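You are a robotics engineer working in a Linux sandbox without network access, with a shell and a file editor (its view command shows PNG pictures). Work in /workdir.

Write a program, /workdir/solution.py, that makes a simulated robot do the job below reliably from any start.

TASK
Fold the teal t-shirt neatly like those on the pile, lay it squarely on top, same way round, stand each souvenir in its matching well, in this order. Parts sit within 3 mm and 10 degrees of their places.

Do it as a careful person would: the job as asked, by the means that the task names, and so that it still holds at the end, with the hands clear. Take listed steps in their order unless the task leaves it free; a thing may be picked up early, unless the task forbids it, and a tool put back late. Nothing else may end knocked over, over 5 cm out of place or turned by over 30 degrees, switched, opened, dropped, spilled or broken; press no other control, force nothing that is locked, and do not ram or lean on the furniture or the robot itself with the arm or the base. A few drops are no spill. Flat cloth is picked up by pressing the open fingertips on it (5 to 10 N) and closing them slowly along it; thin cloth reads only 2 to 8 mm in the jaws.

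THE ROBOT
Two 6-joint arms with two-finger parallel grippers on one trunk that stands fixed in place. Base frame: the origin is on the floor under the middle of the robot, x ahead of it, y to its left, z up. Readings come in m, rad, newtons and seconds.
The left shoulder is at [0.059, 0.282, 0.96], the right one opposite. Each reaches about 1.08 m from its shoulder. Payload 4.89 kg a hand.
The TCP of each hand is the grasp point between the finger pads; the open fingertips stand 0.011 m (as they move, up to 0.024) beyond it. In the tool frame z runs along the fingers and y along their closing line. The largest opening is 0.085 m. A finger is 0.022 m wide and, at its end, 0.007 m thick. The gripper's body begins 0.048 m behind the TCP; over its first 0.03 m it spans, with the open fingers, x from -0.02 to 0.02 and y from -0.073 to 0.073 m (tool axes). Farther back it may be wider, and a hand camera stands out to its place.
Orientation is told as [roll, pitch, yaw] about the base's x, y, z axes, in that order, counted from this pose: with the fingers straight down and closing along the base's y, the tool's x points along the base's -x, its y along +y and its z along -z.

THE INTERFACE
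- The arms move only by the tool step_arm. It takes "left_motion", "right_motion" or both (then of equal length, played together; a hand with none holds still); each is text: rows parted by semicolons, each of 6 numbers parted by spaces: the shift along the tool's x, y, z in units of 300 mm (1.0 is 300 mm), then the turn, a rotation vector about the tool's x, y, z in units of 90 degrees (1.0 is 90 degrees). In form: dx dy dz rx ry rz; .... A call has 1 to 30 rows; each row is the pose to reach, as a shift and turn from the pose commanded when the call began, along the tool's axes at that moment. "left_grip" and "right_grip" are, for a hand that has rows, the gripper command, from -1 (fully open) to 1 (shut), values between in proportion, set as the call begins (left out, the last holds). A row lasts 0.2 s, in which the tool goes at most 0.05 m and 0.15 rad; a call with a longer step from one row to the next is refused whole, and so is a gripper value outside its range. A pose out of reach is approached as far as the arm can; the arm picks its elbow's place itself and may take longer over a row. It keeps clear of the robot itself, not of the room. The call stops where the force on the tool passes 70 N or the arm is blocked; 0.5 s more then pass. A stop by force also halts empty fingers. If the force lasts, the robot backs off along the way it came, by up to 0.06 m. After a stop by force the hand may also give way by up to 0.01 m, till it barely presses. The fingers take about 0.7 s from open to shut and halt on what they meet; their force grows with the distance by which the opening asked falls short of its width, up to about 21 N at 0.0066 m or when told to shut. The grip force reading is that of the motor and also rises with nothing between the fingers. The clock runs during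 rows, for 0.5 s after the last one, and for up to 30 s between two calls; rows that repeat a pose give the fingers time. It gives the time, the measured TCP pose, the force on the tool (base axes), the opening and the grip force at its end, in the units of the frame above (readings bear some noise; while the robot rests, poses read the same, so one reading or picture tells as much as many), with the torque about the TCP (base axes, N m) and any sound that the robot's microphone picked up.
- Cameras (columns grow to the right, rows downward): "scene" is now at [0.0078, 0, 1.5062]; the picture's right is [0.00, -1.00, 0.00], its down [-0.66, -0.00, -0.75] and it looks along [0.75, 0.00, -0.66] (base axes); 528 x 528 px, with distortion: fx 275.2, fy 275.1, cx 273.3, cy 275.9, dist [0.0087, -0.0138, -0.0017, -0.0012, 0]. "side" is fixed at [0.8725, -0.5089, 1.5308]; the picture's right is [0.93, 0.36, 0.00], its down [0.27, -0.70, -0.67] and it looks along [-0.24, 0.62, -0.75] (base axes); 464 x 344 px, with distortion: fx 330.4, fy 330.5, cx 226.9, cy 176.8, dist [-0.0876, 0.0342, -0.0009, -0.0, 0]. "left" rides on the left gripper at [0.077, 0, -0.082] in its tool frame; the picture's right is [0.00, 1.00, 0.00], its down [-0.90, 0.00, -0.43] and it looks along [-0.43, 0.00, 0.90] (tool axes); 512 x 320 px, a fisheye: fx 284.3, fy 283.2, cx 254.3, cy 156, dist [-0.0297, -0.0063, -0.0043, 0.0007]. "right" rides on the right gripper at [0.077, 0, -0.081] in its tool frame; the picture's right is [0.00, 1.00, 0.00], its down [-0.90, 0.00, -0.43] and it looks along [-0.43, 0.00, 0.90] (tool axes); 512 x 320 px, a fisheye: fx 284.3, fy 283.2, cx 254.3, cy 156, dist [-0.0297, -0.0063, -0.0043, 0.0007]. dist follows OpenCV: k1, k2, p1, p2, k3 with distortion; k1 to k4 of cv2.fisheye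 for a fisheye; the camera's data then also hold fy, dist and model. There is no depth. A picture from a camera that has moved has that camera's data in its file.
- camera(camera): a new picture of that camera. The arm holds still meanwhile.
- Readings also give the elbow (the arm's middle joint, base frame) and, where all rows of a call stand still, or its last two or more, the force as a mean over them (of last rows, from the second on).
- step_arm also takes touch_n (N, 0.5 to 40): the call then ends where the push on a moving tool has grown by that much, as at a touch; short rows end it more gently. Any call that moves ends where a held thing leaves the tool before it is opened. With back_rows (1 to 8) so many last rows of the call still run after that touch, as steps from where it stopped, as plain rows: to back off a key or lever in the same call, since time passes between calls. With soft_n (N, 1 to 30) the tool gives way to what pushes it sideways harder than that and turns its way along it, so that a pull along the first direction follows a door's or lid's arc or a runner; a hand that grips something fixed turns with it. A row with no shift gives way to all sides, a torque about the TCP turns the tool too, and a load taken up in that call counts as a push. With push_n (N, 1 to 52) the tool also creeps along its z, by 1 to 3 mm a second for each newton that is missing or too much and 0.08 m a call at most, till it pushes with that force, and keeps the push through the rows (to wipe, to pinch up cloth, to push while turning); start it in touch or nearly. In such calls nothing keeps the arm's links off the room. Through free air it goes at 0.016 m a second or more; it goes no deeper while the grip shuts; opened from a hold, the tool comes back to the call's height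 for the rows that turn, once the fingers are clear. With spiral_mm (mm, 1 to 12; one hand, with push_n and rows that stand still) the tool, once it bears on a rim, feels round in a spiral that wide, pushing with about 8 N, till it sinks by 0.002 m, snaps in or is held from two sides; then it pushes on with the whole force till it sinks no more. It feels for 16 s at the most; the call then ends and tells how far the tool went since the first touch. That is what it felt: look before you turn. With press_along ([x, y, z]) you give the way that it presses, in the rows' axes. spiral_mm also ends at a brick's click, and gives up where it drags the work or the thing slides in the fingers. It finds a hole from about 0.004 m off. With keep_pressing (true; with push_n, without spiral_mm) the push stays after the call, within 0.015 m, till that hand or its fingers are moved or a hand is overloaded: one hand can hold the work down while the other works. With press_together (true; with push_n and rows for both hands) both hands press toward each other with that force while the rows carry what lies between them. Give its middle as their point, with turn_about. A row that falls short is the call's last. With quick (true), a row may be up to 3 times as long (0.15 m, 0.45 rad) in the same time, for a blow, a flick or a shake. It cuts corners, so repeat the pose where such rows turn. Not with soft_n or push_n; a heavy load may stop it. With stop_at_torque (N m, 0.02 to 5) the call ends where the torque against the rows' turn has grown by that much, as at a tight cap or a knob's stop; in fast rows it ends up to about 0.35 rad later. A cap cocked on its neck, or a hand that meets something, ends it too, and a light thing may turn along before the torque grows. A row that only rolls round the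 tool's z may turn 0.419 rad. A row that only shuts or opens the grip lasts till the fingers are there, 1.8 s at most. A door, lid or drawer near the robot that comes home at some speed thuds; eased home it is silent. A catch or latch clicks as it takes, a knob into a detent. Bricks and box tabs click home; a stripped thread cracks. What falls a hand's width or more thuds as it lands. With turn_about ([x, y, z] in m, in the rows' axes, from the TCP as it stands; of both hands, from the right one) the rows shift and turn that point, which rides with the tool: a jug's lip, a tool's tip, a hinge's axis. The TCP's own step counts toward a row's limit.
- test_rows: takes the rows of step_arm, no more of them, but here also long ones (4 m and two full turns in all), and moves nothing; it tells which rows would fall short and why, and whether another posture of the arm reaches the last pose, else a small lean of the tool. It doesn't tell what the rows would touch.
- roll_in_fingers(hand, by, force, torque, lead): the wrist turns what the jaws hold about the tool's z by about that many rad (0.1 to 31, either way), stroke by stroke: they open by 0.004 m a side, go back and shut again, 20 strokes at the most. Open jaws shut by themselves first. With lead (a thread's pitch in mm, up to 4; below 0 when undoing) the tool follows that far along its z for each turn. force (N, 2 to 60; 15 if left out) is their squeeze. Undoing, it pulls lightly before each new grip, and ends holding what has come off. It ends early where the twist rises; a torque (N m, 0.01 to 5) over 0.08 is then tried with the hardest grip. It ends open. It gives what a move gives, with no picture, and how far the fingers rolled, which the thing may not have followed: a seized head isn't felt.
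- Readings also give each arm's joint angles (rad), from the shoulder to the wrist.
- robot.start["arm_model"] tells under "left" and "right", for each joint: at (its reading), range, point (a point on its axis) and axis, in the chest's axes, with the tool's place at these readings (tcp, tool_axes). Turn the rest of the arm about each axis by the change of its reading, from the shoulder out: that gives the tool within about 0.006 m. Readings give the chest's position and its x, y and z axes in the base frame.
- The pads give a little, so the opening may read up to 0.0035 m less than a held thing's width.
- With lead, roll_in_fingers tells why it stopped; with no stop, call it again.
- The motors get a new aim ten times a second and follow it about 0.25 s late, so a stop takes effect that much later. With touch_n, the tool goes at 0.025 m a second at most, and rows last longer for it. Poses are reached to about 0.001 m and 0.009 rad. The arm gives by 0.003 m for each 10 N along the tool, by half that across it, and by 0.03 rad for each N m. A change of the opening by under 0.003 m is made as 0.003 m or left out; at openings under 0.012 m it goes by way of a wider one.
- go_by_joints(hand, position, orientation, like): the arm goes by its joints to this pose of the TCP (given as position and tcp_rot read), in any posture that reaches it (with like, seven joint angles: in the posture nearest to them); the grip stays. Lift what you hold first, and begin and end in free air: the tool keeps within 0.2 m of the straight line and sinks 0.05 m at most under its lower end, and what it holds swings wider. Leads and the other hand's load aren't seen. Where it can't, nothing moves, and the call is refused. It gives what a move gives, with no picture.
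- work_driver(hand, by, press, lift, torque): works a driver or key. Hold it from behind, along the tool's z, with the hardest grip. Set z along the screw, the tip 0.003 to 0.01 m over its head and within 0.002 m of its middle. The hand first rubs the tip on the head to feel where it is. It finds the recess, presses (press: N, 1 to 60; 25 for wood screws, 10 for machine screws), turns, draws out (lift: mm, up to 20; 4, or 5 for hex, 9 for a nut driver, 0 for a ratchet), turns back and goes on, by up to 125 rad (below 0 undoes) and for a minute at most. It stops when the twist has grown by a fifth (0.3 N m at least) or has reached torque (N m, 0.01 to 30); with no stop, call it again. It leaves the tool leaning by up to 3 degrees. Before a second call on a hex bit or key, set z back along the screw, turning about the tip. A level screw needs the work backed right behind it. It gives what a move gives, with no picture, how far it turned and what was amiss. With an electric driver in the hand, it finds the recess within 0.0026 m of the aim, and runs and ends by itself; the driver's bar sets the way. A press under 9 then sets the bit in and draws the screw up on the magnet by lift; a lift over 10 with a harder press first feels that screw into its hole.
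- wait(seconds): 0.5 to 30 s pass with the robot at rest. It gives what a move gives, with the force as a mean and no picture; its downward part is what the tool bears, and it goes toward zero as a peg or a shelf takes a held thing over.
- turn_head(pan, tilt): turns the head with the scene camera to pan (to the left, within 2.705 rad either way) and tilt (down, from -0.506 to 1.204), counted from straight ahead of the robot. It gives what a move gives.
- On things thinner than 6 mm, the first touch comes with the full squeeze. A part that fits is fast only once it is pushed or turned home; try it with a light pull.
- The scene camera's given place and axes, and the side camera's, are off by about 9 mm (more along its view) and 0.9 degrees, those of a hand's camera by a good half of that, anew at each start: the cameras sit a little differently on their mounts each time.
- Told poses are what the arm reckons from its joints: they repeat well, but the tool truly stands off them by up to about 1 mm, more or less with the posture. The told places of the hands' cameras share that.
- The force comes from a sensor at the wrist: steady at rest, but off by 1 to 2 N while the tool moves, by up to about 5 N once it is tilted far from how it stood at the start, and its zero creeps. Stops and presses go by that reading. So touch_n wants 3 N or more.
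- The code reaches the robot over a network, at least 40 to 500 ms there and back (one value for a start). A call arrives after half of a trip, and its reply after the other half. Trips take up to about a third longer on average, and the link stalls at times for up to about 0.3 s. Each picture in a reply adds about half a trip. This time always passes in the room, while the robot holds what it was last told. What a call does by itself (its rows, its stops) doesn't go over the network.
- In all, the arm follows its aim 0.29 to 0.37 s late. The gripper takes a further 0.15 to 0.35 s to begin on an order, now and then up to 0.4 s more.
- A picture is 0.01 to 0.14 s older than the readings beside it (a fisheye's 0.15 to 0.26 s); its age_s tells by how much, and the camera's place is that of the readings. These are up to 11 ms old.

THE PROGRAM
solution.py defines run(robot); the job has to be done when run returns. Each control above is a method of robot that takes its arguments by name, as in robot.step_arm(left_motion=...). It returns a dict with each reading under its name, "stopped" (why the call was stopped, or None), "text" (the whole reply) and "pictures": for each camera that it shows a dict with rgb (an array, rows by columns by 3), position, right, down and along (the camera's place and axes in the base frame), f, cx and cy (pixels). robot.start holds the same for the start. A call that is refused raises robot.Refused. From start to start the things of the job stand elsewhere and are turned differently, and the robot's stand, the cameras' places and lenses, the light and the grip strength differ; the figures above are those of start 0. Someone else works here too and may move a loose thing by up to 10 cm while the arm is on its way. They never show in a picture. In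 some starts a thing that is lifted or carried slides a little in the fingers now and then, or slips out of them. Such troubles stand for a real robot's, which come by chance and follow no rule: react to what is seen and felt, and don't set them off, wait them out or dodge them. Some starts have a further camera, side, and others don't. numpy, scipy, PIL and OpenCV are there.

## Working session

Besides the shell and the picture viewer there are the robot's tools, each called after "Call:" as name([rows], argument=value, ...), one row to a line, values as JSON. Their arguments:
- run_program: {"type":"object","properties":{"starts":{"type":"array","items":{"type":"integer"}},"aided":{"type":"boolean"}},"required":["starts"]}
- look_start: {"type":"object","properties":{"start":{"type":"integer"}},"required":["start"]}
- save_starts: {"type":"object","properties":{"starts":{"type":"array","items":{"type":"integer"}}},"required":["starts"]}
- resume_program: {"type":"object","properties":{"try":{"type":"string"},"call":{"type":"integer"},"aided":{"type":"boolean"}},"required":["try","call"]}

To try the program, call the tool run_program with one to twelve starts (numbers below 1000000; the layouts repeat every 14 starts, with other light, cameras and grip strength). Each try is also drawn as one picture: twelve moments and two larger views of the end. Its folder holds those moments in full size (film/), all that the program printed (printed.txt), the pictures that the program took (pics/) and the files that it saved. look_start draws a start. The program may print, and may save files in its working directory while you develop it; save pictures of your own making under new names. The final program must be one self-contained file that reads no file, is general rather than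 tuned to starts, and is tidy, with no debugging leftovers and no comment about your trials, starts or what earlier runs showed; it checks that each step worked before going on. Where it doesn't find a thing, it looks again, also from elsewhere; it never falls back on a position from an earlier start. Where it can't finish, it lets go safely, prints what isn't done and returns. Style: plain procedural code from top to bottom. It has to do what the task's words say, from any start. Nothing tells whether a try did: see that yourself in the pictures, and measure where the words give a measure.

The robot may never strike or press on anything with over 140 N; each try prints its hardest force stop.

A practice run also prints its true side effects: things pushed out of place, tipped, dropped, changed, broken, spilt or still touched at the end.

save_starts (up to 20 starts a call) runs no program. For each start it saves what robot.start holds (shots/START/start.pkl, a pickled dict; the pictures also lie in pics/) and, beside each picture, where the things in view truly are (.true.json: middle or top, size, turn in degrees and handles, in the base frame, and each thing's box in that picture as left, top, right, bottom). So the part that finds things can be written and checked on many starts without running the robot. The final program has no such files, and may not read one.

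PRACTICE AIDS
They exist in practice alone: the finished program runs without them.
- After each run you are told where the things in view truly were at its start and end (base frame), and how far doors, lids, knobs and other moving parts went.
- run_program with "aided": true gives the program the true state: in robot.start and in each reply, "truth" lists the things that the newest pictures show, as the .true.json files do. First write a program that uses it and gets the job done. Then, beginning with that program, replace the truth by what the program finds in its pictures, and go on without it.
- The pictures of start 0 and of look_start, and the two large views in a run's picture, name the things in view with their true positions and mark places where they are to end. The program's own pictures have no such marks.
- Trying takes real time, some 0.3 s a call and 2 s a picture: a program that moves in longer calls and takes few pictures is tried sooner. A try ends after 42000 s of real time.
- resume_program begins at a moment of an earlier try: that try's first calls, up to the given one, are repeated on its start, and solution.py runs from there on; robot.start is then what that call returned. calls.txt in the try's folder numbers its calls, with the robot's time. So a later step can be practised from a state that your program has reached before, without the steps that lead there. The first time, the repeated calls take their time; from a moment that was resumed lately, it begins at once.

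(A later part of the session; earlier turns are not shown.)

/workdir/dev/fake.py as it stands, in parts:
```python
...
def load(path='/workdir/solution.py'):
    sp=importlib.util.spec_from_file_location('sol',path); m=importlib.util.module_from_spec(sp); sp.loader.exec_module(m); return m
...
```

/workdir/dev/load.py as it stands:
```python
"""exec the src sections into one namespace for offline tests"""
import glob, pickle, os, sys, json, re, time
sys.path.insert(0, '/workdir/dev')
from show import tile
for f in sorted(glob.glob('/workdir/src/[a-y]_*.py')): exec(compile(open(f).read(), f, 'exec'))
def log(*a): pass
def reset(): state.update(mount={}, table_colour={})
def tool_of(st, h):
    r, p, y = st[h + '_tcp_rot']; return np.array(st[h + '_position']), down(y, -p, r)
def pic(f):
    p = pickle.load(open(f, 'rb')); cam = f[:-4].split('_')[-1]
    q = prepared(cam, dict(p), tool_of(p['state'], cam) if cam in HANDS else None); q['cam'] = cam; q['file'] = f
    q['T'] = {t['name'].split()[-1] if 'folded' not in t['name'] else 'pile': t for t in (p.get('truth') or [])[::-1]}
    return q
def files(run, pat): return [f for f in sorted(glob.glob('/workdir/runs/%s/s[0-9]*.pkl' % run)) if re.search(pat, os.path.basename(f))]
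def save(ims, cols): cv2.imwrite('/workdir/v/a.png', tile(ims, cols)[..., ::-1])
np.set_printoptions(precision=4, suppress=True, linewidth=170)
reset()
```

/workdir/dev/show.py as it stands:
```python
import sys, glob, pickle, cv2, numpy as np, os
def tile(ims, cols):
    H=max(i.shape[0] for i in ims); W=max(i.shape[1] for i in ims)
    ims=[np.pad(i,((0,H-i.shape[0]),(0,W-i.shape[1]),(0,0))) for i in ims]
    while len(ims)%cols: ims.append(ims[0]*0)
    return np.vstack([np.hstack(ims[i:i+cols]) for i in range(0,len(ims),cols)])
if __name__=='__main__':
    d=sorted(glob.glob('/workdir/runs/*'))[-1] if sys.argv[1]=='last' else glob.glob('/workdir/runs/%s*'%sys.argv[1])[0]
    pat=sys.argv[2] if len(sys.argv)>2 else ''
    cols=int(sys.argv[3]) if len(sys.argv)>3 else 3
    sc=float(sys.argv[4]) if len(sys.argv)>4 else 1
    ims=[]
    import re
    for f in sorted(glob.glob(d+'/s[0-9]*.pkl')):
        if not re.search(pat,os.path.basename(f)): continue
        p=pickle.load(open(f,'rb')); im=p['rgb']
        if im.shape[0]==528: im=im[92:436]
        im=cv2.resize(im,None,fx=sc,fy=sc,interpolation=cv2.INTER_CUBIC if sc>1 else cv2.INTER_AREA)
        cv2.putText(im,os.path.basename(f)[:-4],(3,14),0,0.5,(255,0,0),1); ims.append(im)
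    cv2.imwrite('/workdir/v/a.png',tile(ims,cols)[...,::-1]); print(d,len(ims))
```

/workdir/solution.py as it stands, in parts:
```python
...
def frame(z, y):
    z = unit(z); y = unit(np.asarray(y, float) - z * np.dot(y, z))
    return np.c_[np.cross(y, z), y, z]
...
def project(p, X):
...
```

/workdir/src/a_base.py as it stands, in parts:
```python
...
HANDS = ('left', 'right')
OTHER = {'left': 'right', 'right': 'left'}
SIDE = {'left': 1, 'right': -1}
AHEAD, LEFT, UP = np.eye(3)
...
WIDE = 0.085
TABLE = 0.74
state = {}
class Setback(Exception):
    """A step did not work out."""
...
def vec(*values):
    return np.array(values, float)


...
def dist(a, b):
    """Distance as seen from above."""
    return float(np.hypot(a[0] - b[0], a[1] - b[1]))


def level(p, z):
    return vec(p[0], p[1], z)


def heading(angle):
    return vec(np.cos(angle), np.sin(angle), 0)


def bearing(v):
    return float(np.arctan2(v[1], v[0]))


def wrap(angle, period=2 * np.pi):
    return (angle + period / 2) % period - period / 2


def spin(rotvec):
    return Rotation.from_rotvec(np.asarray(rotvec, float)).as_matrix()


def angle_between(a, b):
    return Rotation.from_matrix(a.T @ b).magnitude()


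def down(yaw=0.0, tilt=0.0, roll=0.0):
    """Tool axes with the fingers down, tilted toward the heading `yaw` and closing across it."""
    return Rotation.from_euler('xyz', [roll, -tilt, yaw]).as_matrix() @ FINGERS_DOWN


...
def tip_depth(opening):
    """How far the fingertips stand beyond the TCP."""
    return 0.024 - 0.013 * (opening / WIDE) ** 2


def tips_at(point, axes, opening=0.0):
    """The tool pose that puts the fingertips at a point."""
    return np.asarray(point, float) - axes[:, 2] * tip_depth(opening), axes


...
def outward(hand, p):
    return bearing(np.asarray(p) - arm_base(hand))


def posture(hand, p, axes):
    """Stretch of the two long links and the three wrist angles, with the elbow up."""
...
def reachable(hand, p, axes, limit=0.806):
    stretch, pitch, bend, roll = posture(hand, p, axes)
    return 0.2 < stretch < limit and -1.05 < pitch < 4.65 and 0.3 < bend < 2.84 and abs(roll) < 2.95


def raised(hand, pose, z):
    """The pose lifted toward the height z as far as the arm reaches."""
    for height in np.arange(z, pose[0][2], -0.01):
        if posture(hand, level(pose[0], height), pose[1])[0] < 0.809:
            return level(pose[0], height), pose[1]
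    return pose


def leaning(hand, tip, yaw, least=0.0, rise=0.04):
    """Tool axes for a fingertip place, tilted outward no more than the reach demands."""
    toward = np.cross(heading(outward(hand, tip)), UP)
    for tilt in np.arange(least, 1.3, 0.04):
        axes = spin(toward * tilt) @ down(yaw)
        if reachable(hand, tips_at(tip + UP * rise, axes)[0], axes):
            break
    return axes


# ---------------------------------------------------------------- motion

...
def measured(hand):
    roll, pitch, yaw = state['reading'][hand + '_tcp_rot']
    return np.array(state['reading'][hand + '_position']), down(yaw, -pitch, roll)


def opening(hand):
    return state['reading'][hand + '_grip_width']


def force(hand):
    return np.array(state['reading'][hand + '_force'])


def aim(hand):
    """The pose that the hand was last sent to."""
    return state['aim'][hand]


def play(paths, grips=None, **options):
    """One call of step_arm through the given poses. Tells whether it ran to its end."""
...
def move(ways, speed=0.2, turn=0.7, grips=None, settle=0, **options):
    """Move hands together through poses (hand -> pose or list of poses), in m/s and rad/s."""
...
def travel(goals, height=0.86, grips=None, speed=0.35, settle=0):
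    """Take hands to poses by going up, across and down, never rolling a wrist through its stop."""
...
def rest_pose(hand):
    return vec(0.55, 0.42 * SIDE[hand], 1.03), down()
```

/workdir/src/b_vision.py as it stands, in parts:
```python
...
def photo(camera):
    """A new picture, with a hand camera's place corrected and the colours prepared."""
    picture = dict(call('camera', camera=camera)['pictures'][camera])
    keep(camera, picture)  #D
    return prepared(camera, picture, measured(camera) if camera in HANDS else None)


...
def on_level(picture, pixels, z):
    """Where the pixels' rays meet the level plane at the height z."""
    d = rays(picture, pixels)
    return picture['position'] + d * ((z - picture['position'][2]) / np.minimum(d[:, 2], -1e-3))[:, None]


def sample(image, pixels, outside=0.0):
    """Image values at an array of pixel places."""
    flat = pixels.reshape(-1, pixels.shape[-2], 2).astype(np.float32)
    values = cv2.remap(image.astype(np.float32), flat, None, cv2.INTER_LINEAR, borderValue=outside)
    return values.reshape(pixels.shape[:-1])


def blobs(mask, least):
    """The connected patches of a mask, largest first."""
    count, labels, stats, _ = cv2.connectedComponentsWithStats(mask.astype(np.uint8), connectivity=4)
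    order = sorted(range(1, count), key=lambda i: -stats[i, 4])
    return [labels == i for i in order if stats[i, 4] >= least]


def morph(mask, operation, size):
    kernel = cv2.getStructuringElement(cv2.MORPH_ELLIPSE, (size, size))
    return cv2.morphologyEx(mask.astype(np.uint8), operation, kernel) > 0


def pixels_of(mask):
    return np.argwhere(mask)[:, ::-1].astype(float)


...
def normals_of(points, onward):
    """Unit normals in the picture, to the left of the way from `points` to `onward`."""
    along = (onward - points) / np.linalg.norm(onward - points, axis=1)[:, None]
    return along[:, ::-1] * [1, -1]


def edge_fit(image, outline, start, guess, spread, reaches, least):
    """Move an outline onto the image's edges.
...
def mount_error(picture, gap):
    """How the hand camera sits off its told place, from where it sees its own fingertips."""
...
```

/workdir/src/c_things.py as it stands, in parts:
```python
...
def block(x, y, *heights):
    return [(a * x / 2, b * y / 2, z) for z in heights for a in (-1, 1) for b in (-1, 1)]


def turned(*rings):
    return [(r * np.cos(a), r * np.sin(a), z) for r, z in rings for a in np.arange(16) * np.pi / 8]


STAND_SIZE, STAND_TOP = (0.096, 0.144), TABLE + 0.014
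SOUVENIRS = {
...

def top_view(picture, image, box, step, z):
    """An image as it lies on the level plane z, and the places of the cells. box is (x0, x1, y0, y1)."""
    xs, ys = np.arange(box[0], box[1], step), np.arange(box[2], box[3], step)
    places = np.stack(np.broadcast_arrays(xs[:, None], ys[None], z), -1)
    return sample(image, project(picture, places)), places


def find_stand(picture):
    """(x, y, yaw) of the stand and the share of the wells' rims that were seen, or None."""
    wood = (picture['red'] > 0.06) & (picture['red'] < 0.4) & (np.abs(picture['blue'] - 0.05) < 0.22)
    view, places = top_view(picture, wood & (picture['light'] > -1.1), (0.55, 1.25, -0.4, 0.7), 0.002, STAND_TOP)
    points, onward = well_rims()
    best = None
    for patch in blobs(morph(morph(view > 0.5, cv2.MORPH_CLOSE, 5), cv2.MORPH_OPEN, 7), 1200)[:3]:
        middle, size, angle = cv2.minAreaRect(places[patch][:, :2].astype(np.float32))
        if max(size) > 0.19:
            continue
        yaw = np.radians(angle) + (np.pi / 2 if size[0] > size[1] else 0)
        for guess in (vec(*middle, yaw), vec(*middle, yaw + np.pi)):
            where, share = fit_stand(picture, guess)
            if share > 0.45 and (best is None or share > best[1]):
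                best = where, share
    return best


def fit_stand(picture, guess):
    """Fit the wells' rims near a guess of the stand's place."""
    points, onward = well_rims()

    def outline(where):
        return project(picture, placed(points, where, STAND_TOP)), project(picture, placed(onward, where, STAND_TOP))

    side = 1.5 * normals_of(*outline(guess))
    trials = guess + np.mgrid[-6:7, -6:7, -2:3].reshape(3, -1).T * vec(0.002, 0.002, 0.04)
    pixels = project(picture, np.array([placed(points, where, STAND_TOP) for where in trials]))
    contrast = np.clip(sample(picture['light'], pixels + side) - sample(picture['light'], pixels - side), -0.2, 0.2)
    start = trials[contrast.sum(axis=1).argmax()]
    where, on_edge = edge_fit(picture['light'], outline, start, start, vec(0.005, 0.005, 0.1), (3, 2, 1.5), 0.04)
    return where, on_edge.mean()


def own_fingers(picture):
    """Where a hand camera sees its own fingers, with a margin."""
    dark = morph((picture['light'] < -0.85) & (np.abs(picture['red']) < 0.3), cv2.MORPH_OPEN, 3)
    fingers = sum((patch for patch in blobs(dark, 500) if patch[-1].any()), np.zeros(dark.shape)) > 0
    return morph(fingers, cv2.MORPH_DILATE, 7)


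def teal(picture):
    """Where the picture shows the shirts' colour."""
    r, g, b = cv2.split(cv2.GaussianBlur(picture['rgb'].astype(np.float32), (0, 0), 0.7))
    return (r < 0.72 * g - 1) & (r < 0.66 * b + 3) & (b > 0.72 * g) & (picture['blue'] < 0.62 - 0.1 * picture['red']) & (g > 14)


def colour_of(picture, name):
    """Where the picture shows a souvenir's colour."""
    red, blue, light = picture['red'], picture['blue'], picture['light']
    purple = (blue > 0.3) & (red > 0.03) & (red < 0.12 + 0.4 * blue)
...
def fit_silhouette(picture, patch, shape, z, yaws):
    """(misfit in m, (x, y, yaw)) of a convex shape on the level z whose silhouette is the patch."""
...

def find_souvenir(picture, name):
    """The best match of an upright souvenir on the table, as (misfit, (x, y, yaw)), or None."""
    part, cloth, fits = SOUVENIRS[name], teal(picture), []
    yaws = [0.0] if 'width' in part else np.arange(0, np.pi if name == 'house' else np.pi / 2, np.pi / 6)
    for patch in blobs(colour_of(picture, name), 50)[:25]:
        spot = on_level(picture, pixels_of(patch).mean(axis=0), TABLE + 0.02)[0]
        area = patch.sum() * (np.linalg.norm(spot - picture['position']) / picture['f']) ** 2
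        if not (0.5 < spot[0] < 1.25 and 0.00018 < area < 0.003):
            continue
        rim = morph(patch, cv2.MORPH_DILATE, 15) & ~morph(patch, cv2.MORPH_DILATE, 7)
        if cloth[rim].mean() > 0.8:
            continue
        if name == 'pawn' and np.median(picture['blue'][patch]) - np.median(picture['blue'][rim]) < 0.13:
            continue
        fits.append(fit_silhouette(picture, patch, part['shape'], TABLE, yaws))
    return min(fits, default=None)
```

View /workdir/v/a.png

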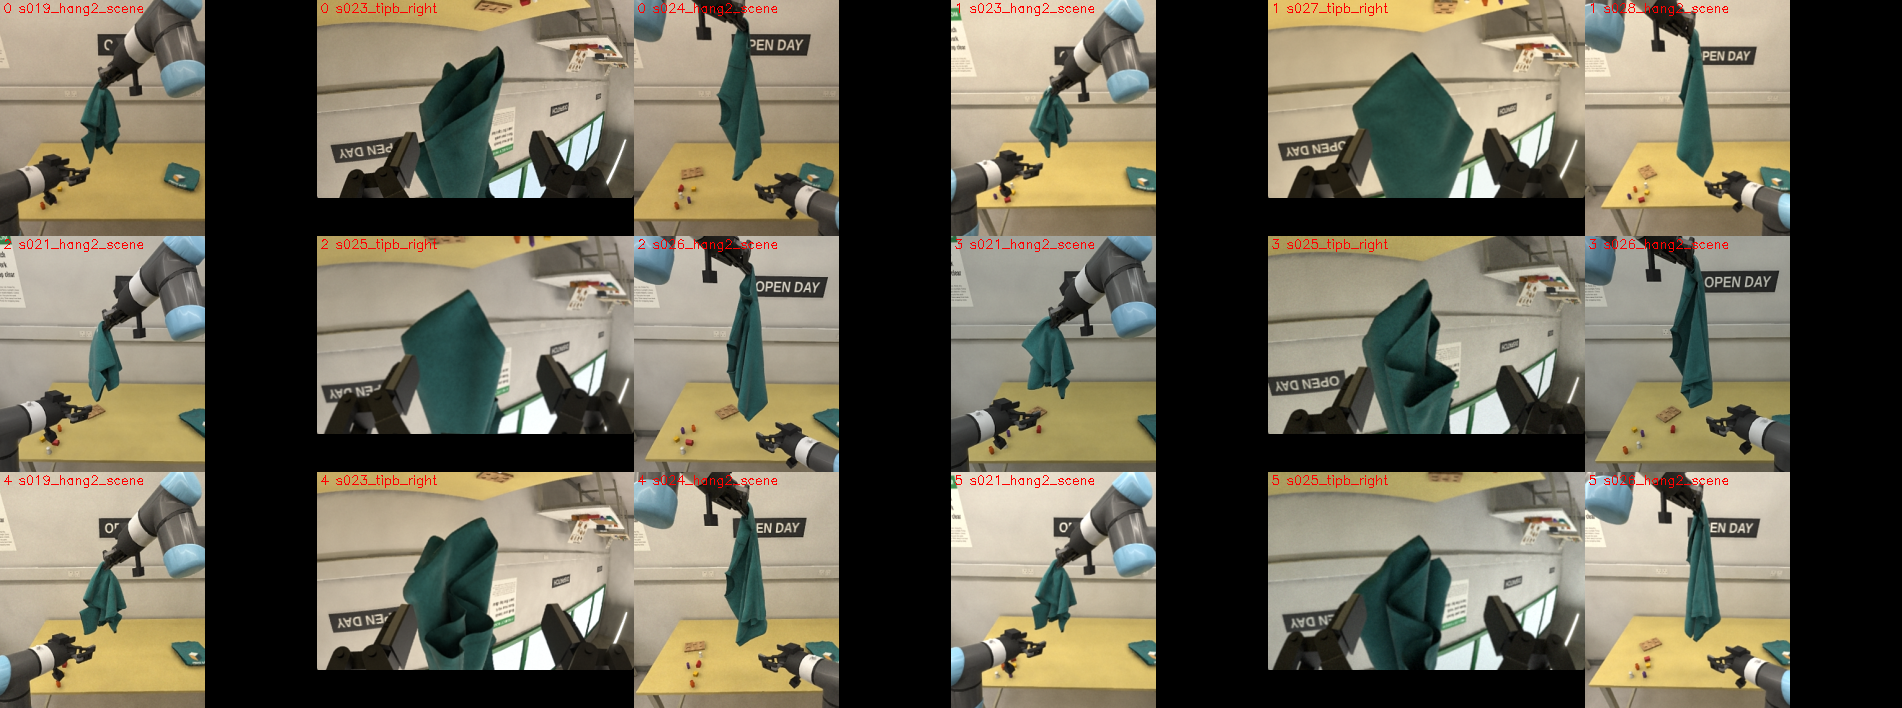

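```bash
cd /workdir
python3 - <<'E'
s=open('src/a_base.py').read()
s=s.replace("""    return 0.024 - 0.013 * (opening / WIDE) ** 2""","""    return np.sqrt(0.0572 ** 2 - (opening / 2 - 0.0054) ** 2) - 0.0328""")
i=s.index('def leaning'); j=s.index('# ---------------------------------------------------------------- motion')
s=s[:i]+'''def least_tilt(hand, tip, yaw, rise=0.04):
    """The least tilt toward the heading `yaw` with which the fingertips reach a place, or None."""
    for tilt in np.arange(0, 0.8, 0.04):
        if reachable(hand, *tips_at(tip + UP * rise, down(yaw, tilt))):
            return tilt
    return None


'''+s[j:]
open('src/a_base.py','w').write(s)

s=open('src/c_things.py').read()
i=s.index('STAND_SIZE'); j=s.index('def top_view')
s=s[:i]+'''STAND_SIZE, STAND_TOP, WELL_DEPTH = (0.096, 0.144), TABLE + 0.014, 0.008
UPRIGHT = np.eye(3)

# shape: corners of the hull, from the middle of the foot. widths: across x and y, or one for a round part.
# grip: height of the fingertips. well, hole: middle and size in the stand. falls: how it lies when toppled.
SOUVENIRS = {
    'house': dict(shape=block(0.036, 0.024, 0, 0.0225) + block(0.036, 0, 0.036), widths=(0.036, 0.024), grip=0.012,
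                  well=(0, 0), hole=(0.0375, 0.0255), falls=[(1.571, 0, 0), (2.3, 0, 0), (0, 1.571, 0)]),
    'cube': dict(shape=block(0.023, 0.023, 0, 0.025) + block(0.025, 0.025, 0.001, 0.024), widths=(0.025, 0.025),
                 grip=0.012, well=(0.0225, 0.045), hole=(0.0265, 0.0265), falls=[]),
    'vase': dict(shape=turned((0.010, 0), (0.013, 0.015), (0.013, 0.020), (0.009, 0.046)), widths=(0.026,),
                 grip=0.012, well=(0.0225, -0.045), hole=(0.0215,), falls=[(1.571, 0, 0)]),
    'pawn': dict(shape=turned((0.014, 0), (0.014, 0.005), (0.0105, 0.0355), (0.007, 0.041), (0, 0.044)),
                 widths=(0.020,), grip=0.024, well=(-0.0225, 0.045), hole=(0.0295,), falls=[(1.68, 0, 0)]),
    'tower': dict(shape=block(0.016, 0.016, 0, 0.040) + block(0, 0, 0.054), widths=(0.016, 0.016), grip=0.022,
                  well=(-0.0225, -0.045), hole=(0.0175, 0.0175), falls=[(1.571, 0, 0)]),
}


def placed(points, where, z):
    """Points of a thing's own frame with the thing at (x, y, yaw) and the height z."""
    return np.asarray(points, float) @ spin(UP * where[2]).T + level(where, z)


def well_rims(names):
    """Points round the rims of these souvenirs' wells, and points a little onward, in the stand's frame."""
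    points, onward = [], []
    for part in (SOUVENIRS[name] for name in names):
        for k in range(16):
            angle = k * np.pi / 8 if len(part['hole']) == 1 else k // 4 * np.pi / 2
            out, along = heading(angle), heading(angle - np.pi / 2)
            if len(part['hole']) == 1:
                point = out * part['hole'][0] / 2
            else:
                point = (out + along * (k % 4 - 1.5) * 0.45) * vec(*part['hole'], 0) / 2
            points.append(point + vec(*part['well'], 0))
            onward.append(points[-1] + along * 0.001)
    return np.array(points), np.array(onward)


'''+s[j:]
i=s.index('def find_stand'); j=s.index('def own_fingers')
s=s[:i]+'''def fit_stand(picture, guess):
    """The stand's (x, y, yaw) near a guess, by the rims of its empty wells, and the share of them that fits."""
    points, onward = well_rims([name for name in SOUVENIRS if name not in state['seated']])

    def outline(where):
        return project(picture, placed(points, where, STAND_TOP)), project(picture, placed(onward, where, STAND_TOP))

    side = 1.5 * normals_of(*outline(guess))
    turns = (-0.08, -0.04, 0, 0.04, 0.08) if len(points) > 32 else (0,)
    trials = guess + np.array([(x, y, turn) for x, y in np.mgrid[-7:8, -7:8].reshape(2, -1).T * 0.0016 for turn in turns])
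    pixels = project(picture, np.array([placed(points, where, STAND_TOP) for where in trials]))
    contrast = np.clip(sample(picture['light'], pixels + side) - sample(picture['light'], pixels - side), -0.15, 0.15)
    start = trials[contrast.sum(axis=1).argmax()]
    where, on_edge = edge_fit(picture['light'], outline, start, start, vec(0.005, 0.005, 0.02), (3, 2, 1.5), 0.04)
    return where, on_edge.mean()


def find_stand(picture):
    """The stand's (x, y, yaw), or None."""
    wood = (picture['red'] > 0.06) & (picture['red'] < 0.27) & (np.abs(picture['blue'] - 0.05) < 0.2)
    view, places = top_view(picture, wood & (picture['light'] > -0.8), (0.55, 1.25, -0.4, 0.7), 0.002, STAND_TOP)
    fits = []
    for patch in blobs(morph(morph(view > 0.5, cv2.MORPH_OPEN, 3), cv2.MORPH_CLOSE, 9), 1200)[:3]:
        middle, size, angle = cv2.minAreaRect(places[patch][:, :2].astype(np.float32))
        if 0.12 < max(size) < 0.19:
            yaw = np.radians(angle) + (np.pi / 2 if size[0] > size[1] else 0)
            fits += [fit_stand(picture, vec(*middle, yaw + flip)) for flip in (0, np.pi)]
    where, share = max(fits, key=lambda fit: fit[1], default=(None, 0))
    return where if share > 0.7 else None


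'''+s[j:]
i=s.index('def find_souvenir')
s=s[:i]+'''def resting(name, rest):
    """A souvenir's hull as it rests in the attitude `rest`, and how far that lifts the middle of its foot."""
    shape = np.array(SOUVENIRS[name]['shape']) @ rest.T
    return shape - UP * shape[:, 2].min(), -shape[:, 2].min()


def patches_of(picture, name):
    """The patches in a picture that have a souvenir's colour and about its size."""
    cloth = teal(picture)
    for patch in blobs(colour_of(picture, name), 50)[:25]:
        spot = on_level(picture, pixels_of(patch).mean(axis=0), TABLE + 0.02)[0]
        area = patch.sum() * (np.linalg.norm(spot - picture['position']) / picture['f']) ** 2
        if 0.5 < spot[0] < 1.25 and 0.00018 < area < 0.003 and not (patch[[0, -1]].any() or patch[:, [0, -1]].any()):
            rim = morph(patch, cv2.MORPH_DILATE, 15) & ~morph(patch, cv2.MORPH_DILATE, 7)
            paler = np.median(picture['blue'][patch]) - np.median(picture['blue'][rim])
            if cloth[rim].mean() < 0.8 and (name != 'pawn' or paler > 0.13):
                yield patch


def find_souvenir(picture, name):
    """A souvenir on the table, upright or toppled: dict of where (x, y, yaw), rest, floor and misfit; or None."""
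    part, fits = SOUVENIRS[name], []
    period = np.pi if name == 'house' else np.pi / 2 if len(part['widths']) == 2 else 0.1
    for patch in patches_of(picture, name):
        for rest in [UPRIGHT] + [spin(fall) for fall in part['falls']]:
            yaws = np.arange(0, period, np.pi / 6) if rest is UPRIGHT else np.arange(8) * np.pi / 4
            misfit, where = fit_silhouette(picture, patch, resting(name, rest)[0], TABLE, yaws)
            fits.append(dict(where=vec(*where), rest=rest, floor=TABLE, misfit=misfit + 0.0004 * (rest is not UPRIGHT)))
            if misfit < 0.0009:
                break
    best = min(fits, key=lambda fit: fit['misfit'], default=None)
    return best if best and best['misfit'] < 0.0022 else None


def well_of(name):
    """(x, y, yaw) of a souvenir's well."""
    stand = state['stand']
    return vec(*placed(vec(*SOUVENIRS[name]['well'], 0), stand, 0)[:2], stand[2])


def looks_seated(picture, name):
    """Whether the picture shows the souvenir standing on the floor of its well."""
    well = well_of(name)
    shape = np.array(SOUVENIRS[name]['shape']) - UP * WELL_DEPTH
    shape[:, 2] = np.maximum(shape[:, 2], 0)
    for patch in patches_of(picture, name):
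        misfit, where = fit_silhouette(picture, patch, shape, STAND_TOP, [well[2]])
        log('seated?', name, misfit, vec(*where) - well)  #D
        if misfit < 0.0015 and dist(where, well) < 0.003:
            return True
    return False


def table_edges(picture):
    """The table's near edge (x) and its left end (y)."""
    bare = (np.abs(picture['red']) < 0.09) & (np.abs(picture['blue']) < 0.2) & (picture['light'] > -0.8)
    view, places = top_view(picture, bare, (0.4, 1.0, -0.3, 0.8), 0.003, TABLE)
    top = blobs(morph(view > 0.5, cv2.MORPH_OPEN, 5), 100)[0]
    near = [places[top[:, j], j, 0].min() for j in range(top.shape[1]) if top[:, j].any() and abs(places[0, j, 1]) < 0.3]
    left = [places[i, top[i], 1].max() for i in range(top.shape[0]) if top[i].any() and 0.62 < places[i, 0, 0] < 0.9]
    return np.median(near), np.percentile(left, 60)

'''
open('src/c_things.py','w').write(s)
E
cat > src/d_carry.py <<'E'

# ---------------------------------------------------------------- finding and moving rigid things

VIEWPOINTS = [(0.68, 0.22), (0.68, 0.0), (0.86, 0.3), (0.84, 0.05), (0.66, 0.42), (0.68, -0.22), (0.84, -0.2),
              (0.8, 0.5)]


def make_way(hand):
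    """Send the other hand to its rest."""
    other = OTHER[hand]
    if np.linalg.norm(aim(other)[0] - rest_pose(other)[0]) > 0.05:
        travel({other: rest_pose(other)}, 0.9)


def view_from(x, y):
    """A picture of the table from a hand above this place."""
    hand = 'left' if y > -0.1 else 'right'
    make_way(hand)
    spot = vec(x, y, 1.0)
    yaw = 0.5 * outward(hand, spot)
    travel({hand: (spot, down(yaw, max(least_tilt(hand, spot, yaw) or 0, 0.05)))}, 0.9, {hand: WIDE}, settle=2)
    return photo(hand)


def survey(names):
    """Look from one place after another till the named souvenirs, or the stand, have been seen."""
    missing = list(names)
    for x, y in VIEWPOINTS:
        picture = view_from(x, y)
        for name in list(missing):
            found = find_stand(picture) if name == 'stand' else find_souvenir(picture, name)
            if found is not None:
                state[name] = found
                missing.remove(name)
                compare(name)  #D
        if not missing:
            return
    raise Setback('cannot find the ' + ' and the '.join(missing))


def hand_hull(gap):
    """Points on the fingers, the gripper's body and its camera, in tool axes."""
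    sections = ((tip_depth(gap), 0.0075, 0.011), (0.005, 0.009, 0.011), (-0.012, 0.014, 0.011), (-0.025, 0.03, 0.015),
                (-0.045, 0.04, 0.02))
    fingers = [(x * half, s * (gap / 2 + y * out), z) for z, out, half in sections
               for s in (-1, 1) for x in (-1, 0, 1) for y in (0, 0.5, 1)]
    body = [(x, y, -0.06) for x in (-0.035, 0, 0.035) for y in (-0.04, 0, 0.04)]
    camera = [(x, y, z) for x, z in ((0.059, -0.07), (0.095, -0.088), (0.082, -0.117), (0.077, -0.079))
              for y in (-0.02, 0, 0.02)]
    return np.array(fingers + body + camera)


def obstacles(skip):
    """What stands on the table, as rows of x, y, yaw, half length, half width and top."""
    rows = [(*state['stand'], STAND_SIZE[0] / 2, STAND_SIZE[1] / 2, STAND_TOP)] if skip != 'stand' else []
    for name in SOUVENIRS:
        if name != skip:
            shape = resting(name, state[name]['rest'])[0]
            low, high = shape.min(axis=0), shape.max(axis=0)
            middle = placed((low + high) / 2, state[name]['where'], 0)
            rows.append((*middle[:2], state[name]['where'][2], *(high - low)[:2] / 2, state[name]['floor'] + high[2]))
    return np.array(rows + [(x, y, 0, 0.008, 0.008, TABLE + 0.022) for x, y in state['heap']])


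def room(points, boxes):
    """How far the points stay clear of the boxes and of the table."""
    x, y = points[:, :1] - boxes[:, 0], points[:, 1:2] - boxes[:, 1]
    cos, sin = np.cos(boxes[:, 2]), np.sin(boxes[:, 2])
    beside = np.maximum(np.abs(x * cos + y * sin) - boxes[:, 3], np.abs(y * cos - x * sin) - boxes[:, 4])
    return min(np.maximum(beside, 2.5 * (points[:, 2:] - boxes[:, 5])).min(), 2.5 * (points[:, 2].min() - TABLE))


def frame_of(name, spot):
    """Origin and axes of a souvenir at a spot."""
    return level(spot['where'], spot['floor'] + resting(name, spot['rest'])[1]), spin(UP * spot['where'][2]) @ spot['rest']


def carried(pose, before, after):
    """Where a pose gets to when it rides with a frame from `before` to `after`."""
    turn = after[1] @ before[1].T
    return after[0] + turn @ (pose[0] - before[0]), turn @ pose[1]


def grasps(name):
    """Tool poses and widths that take a souvenir between level fingers, the most upright first."""
    part, (origin, axes) = SOUVENIRS[name], frame_of(name, state[name])
    widths = part['widths']
    middle = origin + axes[:, 2] * (part['grip'] + 0.008)
    lowest = state[name]['floor'] + (part['grip'] if state[name]['rest'] is UPRIGHT else 0.003)
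    for tilt in (0, 0.15, -0.15, 0.3, -0.3, 0.45, -0.45, 0.6, -0.6, 0.72, -0.72, -0.85, -1.0):
        for k in range(0, 24, 6 if len(widths) == 2 else 1):
            closing, width = axes @ heading(k * np.pi / 12), widths[k // 6 % len(widths)]
            if abs(closing[2]) < 0.05:
                tool = down(bearing(closing) - np.pi / 2, tilt)
                tip = middle + tool[:, 2] * 0.008
                tip[2] = max(tip[2], lowest + 0.011 * abs(np.sin(tilt)))
                yield tips_at(tip, tool, width), width


def backed(pose, length=0.065):
    """The pose drawn back along the fingers."""
    return pose[0] - pose[1][:, 2] * length, pose[1]


def plan_carry(name, spots, hands=HANDS):
    """The roomiest and most upright way to take a souvenir to one of the spots (best first), or None."""
    boxes, here, best = obstacles(name), frame_of(name, state[name]), None
    for pick, width in grasps(name):
        tilt = np.arccos(np.clip(-pick[1][2, 2], -1, 1))
        if best and best['score'] > 1.2 - tilt:
            break
        able = [hand for hand in hands if reachable(hand, pick[0] + UP * 0.03, pick[1])]
        gap = max(width, 0.028 * (name == 'pawn')) + 0.014
        clear = room(pick[0] + hand_hull(gap) @ pick[1].T, boxes) if able else -1
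        for rank, spot in enumerate(spots if clear > -0.012 else []):
            put = carried(pick, here, frame_of(name, spot))
            for hand in able:
                if reachable(hand, put[0] + UP * 0.06, put[1]):
                    least = min(clear, room(put[0] + hand_hull(width + 0.008) @ put[1].T, boxes), 0.006)
                    rolls = abs(posture(hand, *pick)[3]) + abs(posture(hand, *put)[3])
                    score = 240 * least - tilt - 0.05 * rolls - 0.02 * rank
                    if least > (0.0005 if 'well' in spot else -0.012) and (not best or score > best['score']):
                        best = dict(score=score, hand=hand, pick=pick, put=put, width=width, gap=gap, spot=spot)
            if best and best['spot'] is spot and best['pick'] is pick:
                break
    return best


def free_spots(name, xs, ys, nearest, rest=UPRIGHT, yaws=None):
    """Places on the table with room for a souvenir and the fingers, nearest to a point first."""
    boxes = obstacles(name)
    places = [vec(x, y, TABLE + 0.05) for x in xs for y in ys]
    boxes[:, 5] = 2.0
    places = sorted((p for p in places if room(p[None], boxes) > 0.042), key=lambda p: dist(p, nearest))[:10]
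    return [dict(where=vec(p[0], p[1], yaw), rest=rest, floor=TABLE) for p in places
            for yaw in ([state[name]['where'][2]] if yaws is None else yaws)]


def plan_step(name, spots):
    """A carry to the spots, or else one that stands the souvenir up or brings it where both hands reach."""
    now = state[name]
    plan = plan_carry(name, spots) if now['rest'] is UPRIGHT else None
    middle = np.arange(state['near'] + 0.08, 0.86, 0.025), np.arange(-0.08, 0.36, 0.025)
    turns = np.arange(8) * np.pi / 4
    if now['rest'] is not UPRIGHT:
        plan = plan_carry(name, free_spots(name, *middle, (0.75, 0.15), UPRIGHT, turns))
    if plan is None:
        # A toppled one is laid with its foot away from the robot, so that tilted fingers can stand it up.
        foot = bearing(-now['rest'][:, 2]) if now['rest'] is not UPRIGHT else None
        yaws = now['where'][2] + vec(0.7, -0.7, 0) if foot is None else -foot + vec(0, -0.5, 0.5, -1.2, 1.2)
        plan = plan_carry(name, free_spots(name, *middle, (0.75, 0.05), now['rest'], yaws))
    if plan is None:
        raise Setback('cannot reach the ' + name)
    return plan


def holding(hand, width):
    return abs(opening(hand) - width) < 0.0045


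def take(name, plan):
    """Look at a souvenir from close by and grasp it. Returns the tool's pose, or None if that has to be redone."""
    hand, planned = plan['hand'], frame_of(name, state[name])
    make_way(hand)
    travel({hand: backed(plan['pick'])}, 0.84, {hand: plan['gap']}, settle=2)
    found = find_souvenir(photo(hand), name)
    if found is None:
        survey([name])
        return None
    if len(SOUVENIRS[name]['widths']) == 1 and found['rest'] is UPRIGHT:
        found['where'][2] = state[name]['where'][2]
    elif found['rest'] is UPRIGHT:
        period = np.pi if name == 'house' else np.pi / 2
        found['where'][2] = state[name]['where'][2] + wrap(found['where'][2] - state[name]['where'][2], period)
    state[name] = found
    compare(name)  #D
    seen = frame_of(name, found)
    if np.linalg.norm(seen[0] - planned[0]) > 0.012 or angle_between(seen[1], planned[1]) > 0.35:
        return None
    pick = carried(plan['pick'], planned, seen)
    move({hand: [backed(pick, 0.045), pick]}, 0.12)
    grip({hand: 0.0})
    log('took', name, opening(hand), force(hand))  #D
    if holding(hand, plan['width']):
        return pick
    let_go(hand, plan['gap'])
    return None


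def let_go(hand, gap):
    """Open the fingers and draw them back."""
    grip({hand: gap}, 2)
    move({hand: backed(aim(hand))}, 0.2, settle=2)


def bring(hand, name, put):
    """Carry what the hand holds to above a pose, clear of all that stands along the way. Tells if it still holds it."""
    boxes, start, width = obstacles(name), aim(hand), opening(hand)
    way = np.linspace(start[0], put[0], 20)
    passed = [box[5] for box in boxes if min(dist(p, box) for p in way) < 0.06 + np.hypot(box[3], box[4])]
    height = max(passed + [TABLE]) + 0.015 + max(start[0][2] - state[name]['floor'], 0.04)
    travel({hand: raised(hand, put, max(height, put[0][2] + 0.05 * (name in state['due'])))}, height, speed=0.22, settle=2)
    return opening(hand) > width - 0.004


def set_down(hand, put):
    """Lower what the hand holds till it bears on something. Returns how far above the pose that was."""
    move({hand: (put[0] + UP * 0.013, put[1])}, 0.12)
    move({hand: (put[0] - UP * 0.004, put[1])}, 0.025, touch_n=4)
    return measured(hand)[0][2] - put[0][2]


def look_at_stand(hand):
    """Measure the stand anew from where the hand is. Tells whether it was seen."""
    picture = photo(hand)
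    where, share = fit_stand(picture, state['stand'])
    where = where if share > 0.7 else find_stand(picture)
    log('stand share', share)  #D
    if where is not None:
        where[2] = state['stand'][2] + wrap(where[2] - state['stand'][2])
        state['stand'] = where
        for name in state['seated']:
            state[name]['where'] = well_of(name)
        compare('stand')  #D
    return where is not None


def insert(hand, name, put):
    """Lower a held souvenir into its well, feeling round for the well if it bears on the rim."""
    before = level(state['stand'], 0), spin(UP * state['stand'][2])
    if not look_at_stand(hand):
        return False
    after = level(state['stand'], 0), spin(UP * state['stand'][2])
    put = carried(put, before, after)
    if dist(before[0], after[0]) > 0.01:
        travel({hand: raised(hand, put, aim(hand)[0][2])}, aim(hand)[0][2], speed=0.2, settle=2)
        return reachable(hand, *put) and insert(hand, name, put)
    move({hand: (put[0] + UP * 0.045, put[1])}, 0.15)
    above = set_down(hand, put)
    log('insert', name, 'above', above, force(hand)); inspect(hand, name)  #D
    if above > 0.004:
        play({hand: [aim(hand)] * 3}, push_n=8, spiral_mm=4, press_along=list(aim(hand)[1].T @ -UP))
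        above = measured(hand)[0][2] - put[0][2]
        log('spiral', name, 'above', above, measured(hand)[0] - put[0], force(hand)); inspect(hand, name)  #D
    return above < 0.004


def carry(name, spots):
    """One step of a souvenir toward the spots: look, grasp, carry, set down, let go and look again."""
    plan = plan_step(name, spots)
    hand, spot = plan['hand'], plan['spot']
    log('plan', name, hand, plan['score'], 'tilt', np.degrees(np.arccos(-plan['pick'][1][2, 2])), spot['where'], 'well' in spot)  #D
    pick = take(name, plan)
    if pick is None:
        return
    put = carried(pick, frame_of(name, state[name]), frame_of(name, spot))
    state['due'] = [name] if 'well' in spot else []
    if not bring(hand, name, put):
        survey([name])
        return
    if 'well' not in spot:
        set_down(hand, put)
    elif not insert(hand, name, put):
        move({hand: raised(hand, aim(hand), aim(hand)[0][2] + 0.03)}, 0.1)
        spot = dict(state[name])
        if bring(hand, name, pick):
            set_down(hand, pick)
    let_go(hand, plan['width'] + 0.009)
    picture = photo(hand)
    if 'well' in spot and looks_seated(picture, name):
        state[name] = dict(spot, where=well_of(name))
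        state['seated'].append(name)
        return
    found = find_souvenir(picture, name)
    if found is None:
        survey([name])
    else:
        state[name] = found
        compare(name)  #D


def seat(name):
    """Stand a souvenir in its well."""
    for _ in range(7):
        well, count = well_of(name), {'house': 2, 'cube': 4, 'tower': 4}.get(name, 12)
        yaws = sorted(well[2] + np.arange(count) * 2 * np.pi / count, key=lambda a: abs(wrap(a - state[name]['where'][2])))
        carry(name, [dict(where=vec(*well[:2], yaw), rest=UPRIGHT, floor=STAND_TOP - WELL_DEPTH, well=True) for yaw in yaws])
        if name in state['seated']:
            return
    raise Setback('the %s is not in its well' % name)


def drag(hand, start, goal, top, gap, relook):
    """Slide a flat thing from (x, y, yaw) toward the goal under open fingertips, as far as the hand reaches.

    relook() measures the thing from just above it and returns its place, or None.
    """
    goal = vec(goal[0], goal[1], start[2] + wrap(goal[2] - start[2]))
    yaw = outward(hand, start) - 0.5 * (goal[2] - start[2])
    for share in np.arange(1.0, 0.0, -0.05):
        end = start + (goal - start) * share
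        tilts = [least_tilt(hand, level(p, top), yaw + p[2] - start[2], 0.01) for p in (start, end)]
        if None not in tilts:
            break
    else:
        raise Setback('out of reach')

    def pressing(where, rise=0.0):
        axes = down(yaw + where[2] - start[2], max(tilts))
        return tips_at(level(where, top + rise + 0.011 * np.sin(max(tilts))), axes, gap)

    make_way(hand)
    travel({hand: backed(pressing(start), 0.08)}, 0.86, {hand: gap}, settle=2)
    seen = relook()
    if seen is None or dist(seen, start) > 0.02:
        return
    move({hand: pressing(seen, 0.006)}, 0.15)
    move({hand: pressing(seen, -0.008)}, 0.025, touch_n=6)
    rise = measured(hand)[0][2] - pressing(seen)[0][2]
    log('drag', seen, end, 'rise', rise, force(hand))  #D
    move({hand: pressing(end, rise)}, 0.1, 0.25, push_n=8, press_along=list(aim(hand)[1].T @ -UP))
    log('dragged', measured(hand)[0] - pressing(end)[0], force(hand))  #D
    move({hand: [raised(hand, aim(hand), aim(hand)[0][2] + 0.01), backed(pressing(end), 0.08)]}, 0.2, settle=2)
    return end


def slide_stand(goal, tolerance):
    """Slide the stand to (x, y, yaw)."""
    for _ in range(6):
        here = state['stand']
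        if dist(here, goal) < tolerance and abs(wrap(here[2] - goal[2])) < 20 * tolerance:
            return
        hand = 'left' if least_tilt(hand := 'left', level(here, STAND_TOP), outward(hand, here), 0.01) is not None else 'right'
        end = drag(hand, here, goal, STAND_TOP, 0.06, lambda: state['stand'] if look_at_stand(hand) else None)
        if end is not None:
            state['stand'] = end
        if not look_at_stand(hand):
            survey(['stand'])
    raise Setback('the stand will not slide')


def lane_distance(p, a, b):
    """Distance of a point from the stretch between two others."""
    way = np.subtract(b[:2], a[:2])
    share = np.clip(np.subtract(p[:2], a[:2]) @ way / max(way @ way, 1e-9), 0, 1)
    return dist(p, a[:2] + way * share)


def clear_lane(goal, border):
    """Park at the near left every souvenir that is right of the border or in the stand's way to the goal."""
    def in_the_way(p, margin):
        return p[1] < border + margin or lane_distance(p, state['stand'], goal) < 0.11 + margin

    for _ in range(16):
        names = [name for name in SOUVENIRS if in_the_way(state[name]['where'], 0) or state[name]['rest'] is not UPRIGHT]
        if not names:
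            return
        name = max(names, key=lambda n: room(level(state[n]['where'], TABLE + 0.02)[None], obstacles(n) + [0, 0, 0, 0, 0, 1]))
        xs, ys = np.arange(state['near'] + 0.05, 1.0, 0.015), np.arange(border + 0.015, state['left'] - 0.04, 0.015)
        spots = [spot for x in xs for spot in free_spots(name, [x], ys, (x, border)) if not in_the_way(spot['where'], 0.01)]
        carry(name, sorted(spots, key=lambda spot: dist(spot['where'], (state['near'], border + 0.05)))[:12])
    raise Setback('cannot clear the table')

E
cat > src/z_dev.py <<'E'


# ---------------------------------------------------------------- dev hooks
import pickle, time, traceback
DEV = dict(n=0, tag='', truth={}, t0=time.time())
def log(*a):
    with open('log.txt', 'a') as f: print('[%.1f|%d]' % (state['reading']['t'], time.time() - DEV['t0']), *[np.round(x, 4).tolist() if isinstance(x, (np.ndarray, float, np.floating)) else x for x in a], file=f)
def tag(t):
    DEV['tag'] = t; log('==', t)
def check_reply(r, paths, done):
    keys = ('_mean force', '_position', '_tcp_rot', '_force', '_torque', '_width', '_joint', '_elbow', 'chest', 'head pan', 'joints allow')
    nt = [l for l in r['text'].split('\n') if not (any(k in l[:26] for k in keys) or l.startswith('t: '))]
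    if nt or r['stopped'] or not done: log('   !!', done, (r['stopped'] or '')[:90], [x[:170] for x in nt if x != r['stopped']])
_call = call
def call(control, **arguments):
    r = _call(control, **arguments)
    if control == 'camera':
        DEV['last'] = r.get('truth') or []
        DEV['truth'].update({(t['name'].split()[-1] if 'folded' not in t['name'] else 'pile'): t for t in DEV['last'][::-1]})
    return r
def keep(camera, picture):
    DEV['n'] += 1
    pickle.dump(dict(picture, truth=DEV['last'], mount=dict(state['mount']), state={k: v for k, v in state['reading'].items() if k not in ('pictures', 'truth', 'text', 'arm_model')}), open('s%03d_%s_%s.pkl' % (DEV['n'], DEV['tag'], camera), 'wb'))
def compare(name):
    t = DEV['truth'].get(name); w = state[name]['where'] if name in SOUVENIRS else state[name]
    extra = ['misfit %.2f' % (state[name]['misfit'] * 1000), '' if state[name]['rest'] is UPRIGHT else 'LYING'] if name in SOUVENIRS else []
    if t: log('  see', name, w, 'err', np.round((w[:2] - t['centre'][:2]) * 1000, 1), round(float(np.degrees(wrap(w[2] - np.radians(t.get('yaw', 0)), np.pi / 2))), 1), 'tilt', t.get('tilt'), *extra)
    else: log('  see', name, w, *extra)
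def inspect(hand, name):
    photo(hand); t, s = DEV['truth'].get(name), DEV['truth'].get('stand')
    if t and s:
        w = placed(vec(*SOUVENIRS[name]['well'], 0), vec(*s['centre'][:2], np.radians(s['yaw'])), 0)
        log('  true', name, np.array(t['centre']) - w, t.get('yaw'), s['yaw'], 'tilt', t.get('tilt'), 'in tool', measured(hand)[1].T @ (t['centre'] - measured(hand)[0]))
E
cat > dev/main_rigid.py <<'E'

def run(robot):
    state.update(robot=robot, reading=robot.start, mount={}, table_colour={}, seated=[], due=[], heap=[])
    state['aim'] = {hand: measured(hand) for hand in HANDS}
    try: job()
    except Exception as e:
        log(traceback.format_exc()); print('FAILED', repr(e))
def job():
    tag('calib')
    move({h: (vec(0.66, 0.3 * SIDE[h], 1.08), down(0, 0.5)) for h in HANDS}, 0.35, 1.3, settle=2)
    for h in HANDS:
        e, ok = mount_error(photo(h), opening(h)); state['mount'][h] = e; log(h, e, ok.mean())
    state['near'], state['left'] = table_edges(photo('scene')); log('edges scene', state['near'], state['left'])
    tag('survey'); survey(list(SOUVENIRS) + ['stand'])
    tag('multi'); S = state['stand']
    for yaw, gap, back in ((0, 0.085, 0.07), (1.3, 0.045, 0.07), (-1.6, 0.025, 0.07), (0, 0.06, 0.16)):
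        for tilt in np.arange(0, 0.8, 0.05):
            R = spin(np.cross(heading(outward('left', S)), UP) * tilt) @ down(yaw + outward('left', S)); P = backed(tips_at(level(S, STAND_TOP + 0.02), R, gap), back)
            if reachable('left', *P): break
        travel({'left': P}, 0.86, {'left': gap}, settle=2); photo('left'); call('wait', seconds=0.5); look_at_stand('left')
    home = state['stand'].copy(); goal = vec(0.93, max(0.355, home[1]), home[2])
    tag('park'); clear_lane(goal, 0.29)
    tag('slide'); slide_stand(goal, 0.02)
    tag('back'); slide_stand(home, 0.006)
    for name in SOUVENIRS:
        tag('seat-' + name)
        try: seat(name)
        except Setback as e: print(e); log(e)
    travel({h: rest_pose(h) for h in HANDS}, 0.9)
    print('seated', state['seated'], state['reading']['t'])
E
cat > dev/build.sh <<'E'
#!/bin/bash
# dev/build.sh MAIN : dev build
cd /workdir; cat src/[a-y]_*.py src/z_dev.py "$@" > solution.py; python3 -c "import ast;ast.parse(open('/workdir/solution.py').read())"
E
chmod +x dev/build.sh; dev/build.sh dev/main_rigid.py
sed -i "s/def reset(): state.update(mount={}, table_colour={})/def reset(): state.update(mount={}, table_colour={}, seated=[], due=[], heap=[])/" dev/load.py
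grep -h "left the tool" -B3 -A3 runs/006_start{3,5}/log.txt | cut -c1-200; python3 -c "
import json;print(*json.load(open('/workdir/shots/0/pics/000_scene.true.json'))['things'],sep='\n')"
```

```text
[0.0] table 0.556 0.488
[5.8] carry stand left [0.9004, 0.1873, 0.766] [0.0, 0.0, 50.0] -> 0.94 0.34 room 0.008
[16.2] grasp real=31 l p=[0.9, 0.187, 0.768] F=[-1.2, 1.2, 3.4] w=0.0591 gf=33.5 r p=[0.5, -0.45, 1.05] F=[0.0, -0.1, 0.0] w=0.0851 gf=0.1
[18.1]    !! stopped in row 5 (left hand): the held thing left the tool; the commanded pose is now the measured one []
[18.1] placed real=37 l p=[0.903, 0.269, 0.829] F=[-0.1, 0.1, -0.5] w=0.0244 gf=1.5 r p=[0.5, -0.45, 1.05] F=[-0.1, 0.0, -0.1] w=0.0851 gf=0.1
[20.1] carry tower left [0.745, 0.243, 0.7935] [0.0, 0.0, 6.0] -> 0.736 0.29 room 0.008
[26.9] grasp real=52 l p=[0.745, 0.243, 0.793] F=[0.1, 0.3, -0.1] w=0.0158 gf=33.9 r p=[0.501, -0.449, 1.05] F=[0.1, -0.1, 0.1] w=0.0851 gf=0.1
--
[0.0] table 0.572 0.6
[5.8] carry stand left [0.9026, 0.2228, 0.766] [0.0, 0.0, 35.0] -> 0.94 0.34 room 0.008
[17.0] grasp real=35 l p=[0.903, 0.222, 0.767] F=[-0.8, -0.4, 0.2] w=0.0592 gf=31.3 r p=[0.5, -0.45, 1.05] F=[0.3, -0.1, 0.2] w=0.0853 gf=0.0
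[19.4]    !! stopped in row 9 (left hand): the held thing left the tool; the commanded pose is now the measured one []
[19.4] placed real=43 l p=[0.916, 0.374, 0.782] F=[0.1, -0.7, 0.3] w=0.0224 gf=2.1 r p=[0.5, -0.45, 1.05] F=[0.2, -0.4, 0.0] w=0.0853 gf=0.1
[21.6] carry cube left [0.709, 0.223, 0.7739] [0.0, 0.0, 25.0] -> 0.712 0.29 room 0.008
[28.1] grasp real=58 l p=[0.709, 0.223, 0.774] F=[0.0, 0.0, 0.8] w=0.0248 gf=32.1 r p=[0.5, -0.45, 1.05] F=[0.0, -0.3, -0.2] w=0.0853 gf=0.1
{'name': 'teal t-shirt', 'centre': [0.744, -0.255, 0.766], 'corners': [[0.715, -0.109, 0.748], [0.624, -0.303, 0.745], [0.766, -0.387, 0.77], [0.855, -0.208, 0.743]], 'top_z': 0.82, 'own_corners': [[0.692, -0.284, 0.746], [0.713, -0.235, 0.742], [0.758, -0.288, 0.741], [0.727, -0.11, 0.747]], 'lies_open': 0.2, 'neck': [0.78, -0.213, 0.742], 'box': [301, 271, 374, 321]}
{'name': 'souvenir stand', 'centre': [0.896, 0.136, 0.747], 'size': [0.096, 0.144, 0.014], 'yaw': -163.0, 'tilt': 0, 'foot_top_z': [0.74, 0.754], 'box': [221, 259, 259, 282]}
{'name': 'white souvenir pawn', 'centre': [0.691, 0.142, 0.762], 'size': [0.028, 0.028, 0.044], 'yaw': -91.0, 'tilt': 0, 'foot_top_z': [0.74, 0.784], 'box': [230, 299, 237, 310]}
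{'name': 'yellow souvenir cube', 'centre': [0.836, 0.264, 0.752], 'size': [0.025, 0.025, 0.025], 'yaw': 6.0, 'tilt': 0, 'foot_top_z': [0.74, 0.765], 'box': [204, 274, 211, 283]}
{'name': 'red souvenir house', 'centre': [0.809, 0.013, 0.758], 'size': [0.036, 0.024, 0.036], 'yaw': -1.0, 'tilt': 0, 'foot_top_z': [0.74, 0.776], 'box': [265, 276, 272, 288]}
{'name': 'purple souvenir tower', 'centre': [0.677, 0.294, 0.767], 'size': [0.016, 0.016, 0.054], 'yaw': 101.0, 'tilt': 0, 'foot_top_z': [0.74, 0.794], 'box': [187, 301, 194, 312]}
{'name': 'orange souvenir vase', 'centre': [0.708, -0.007, 0.763], 'size': [0.026, 0.026, 0.046], 'yaw': 61.0, 'tilt': 0, 'foot_top_z': [0.74, 0.786], 'box': [271, 294, 278, 306]}
```

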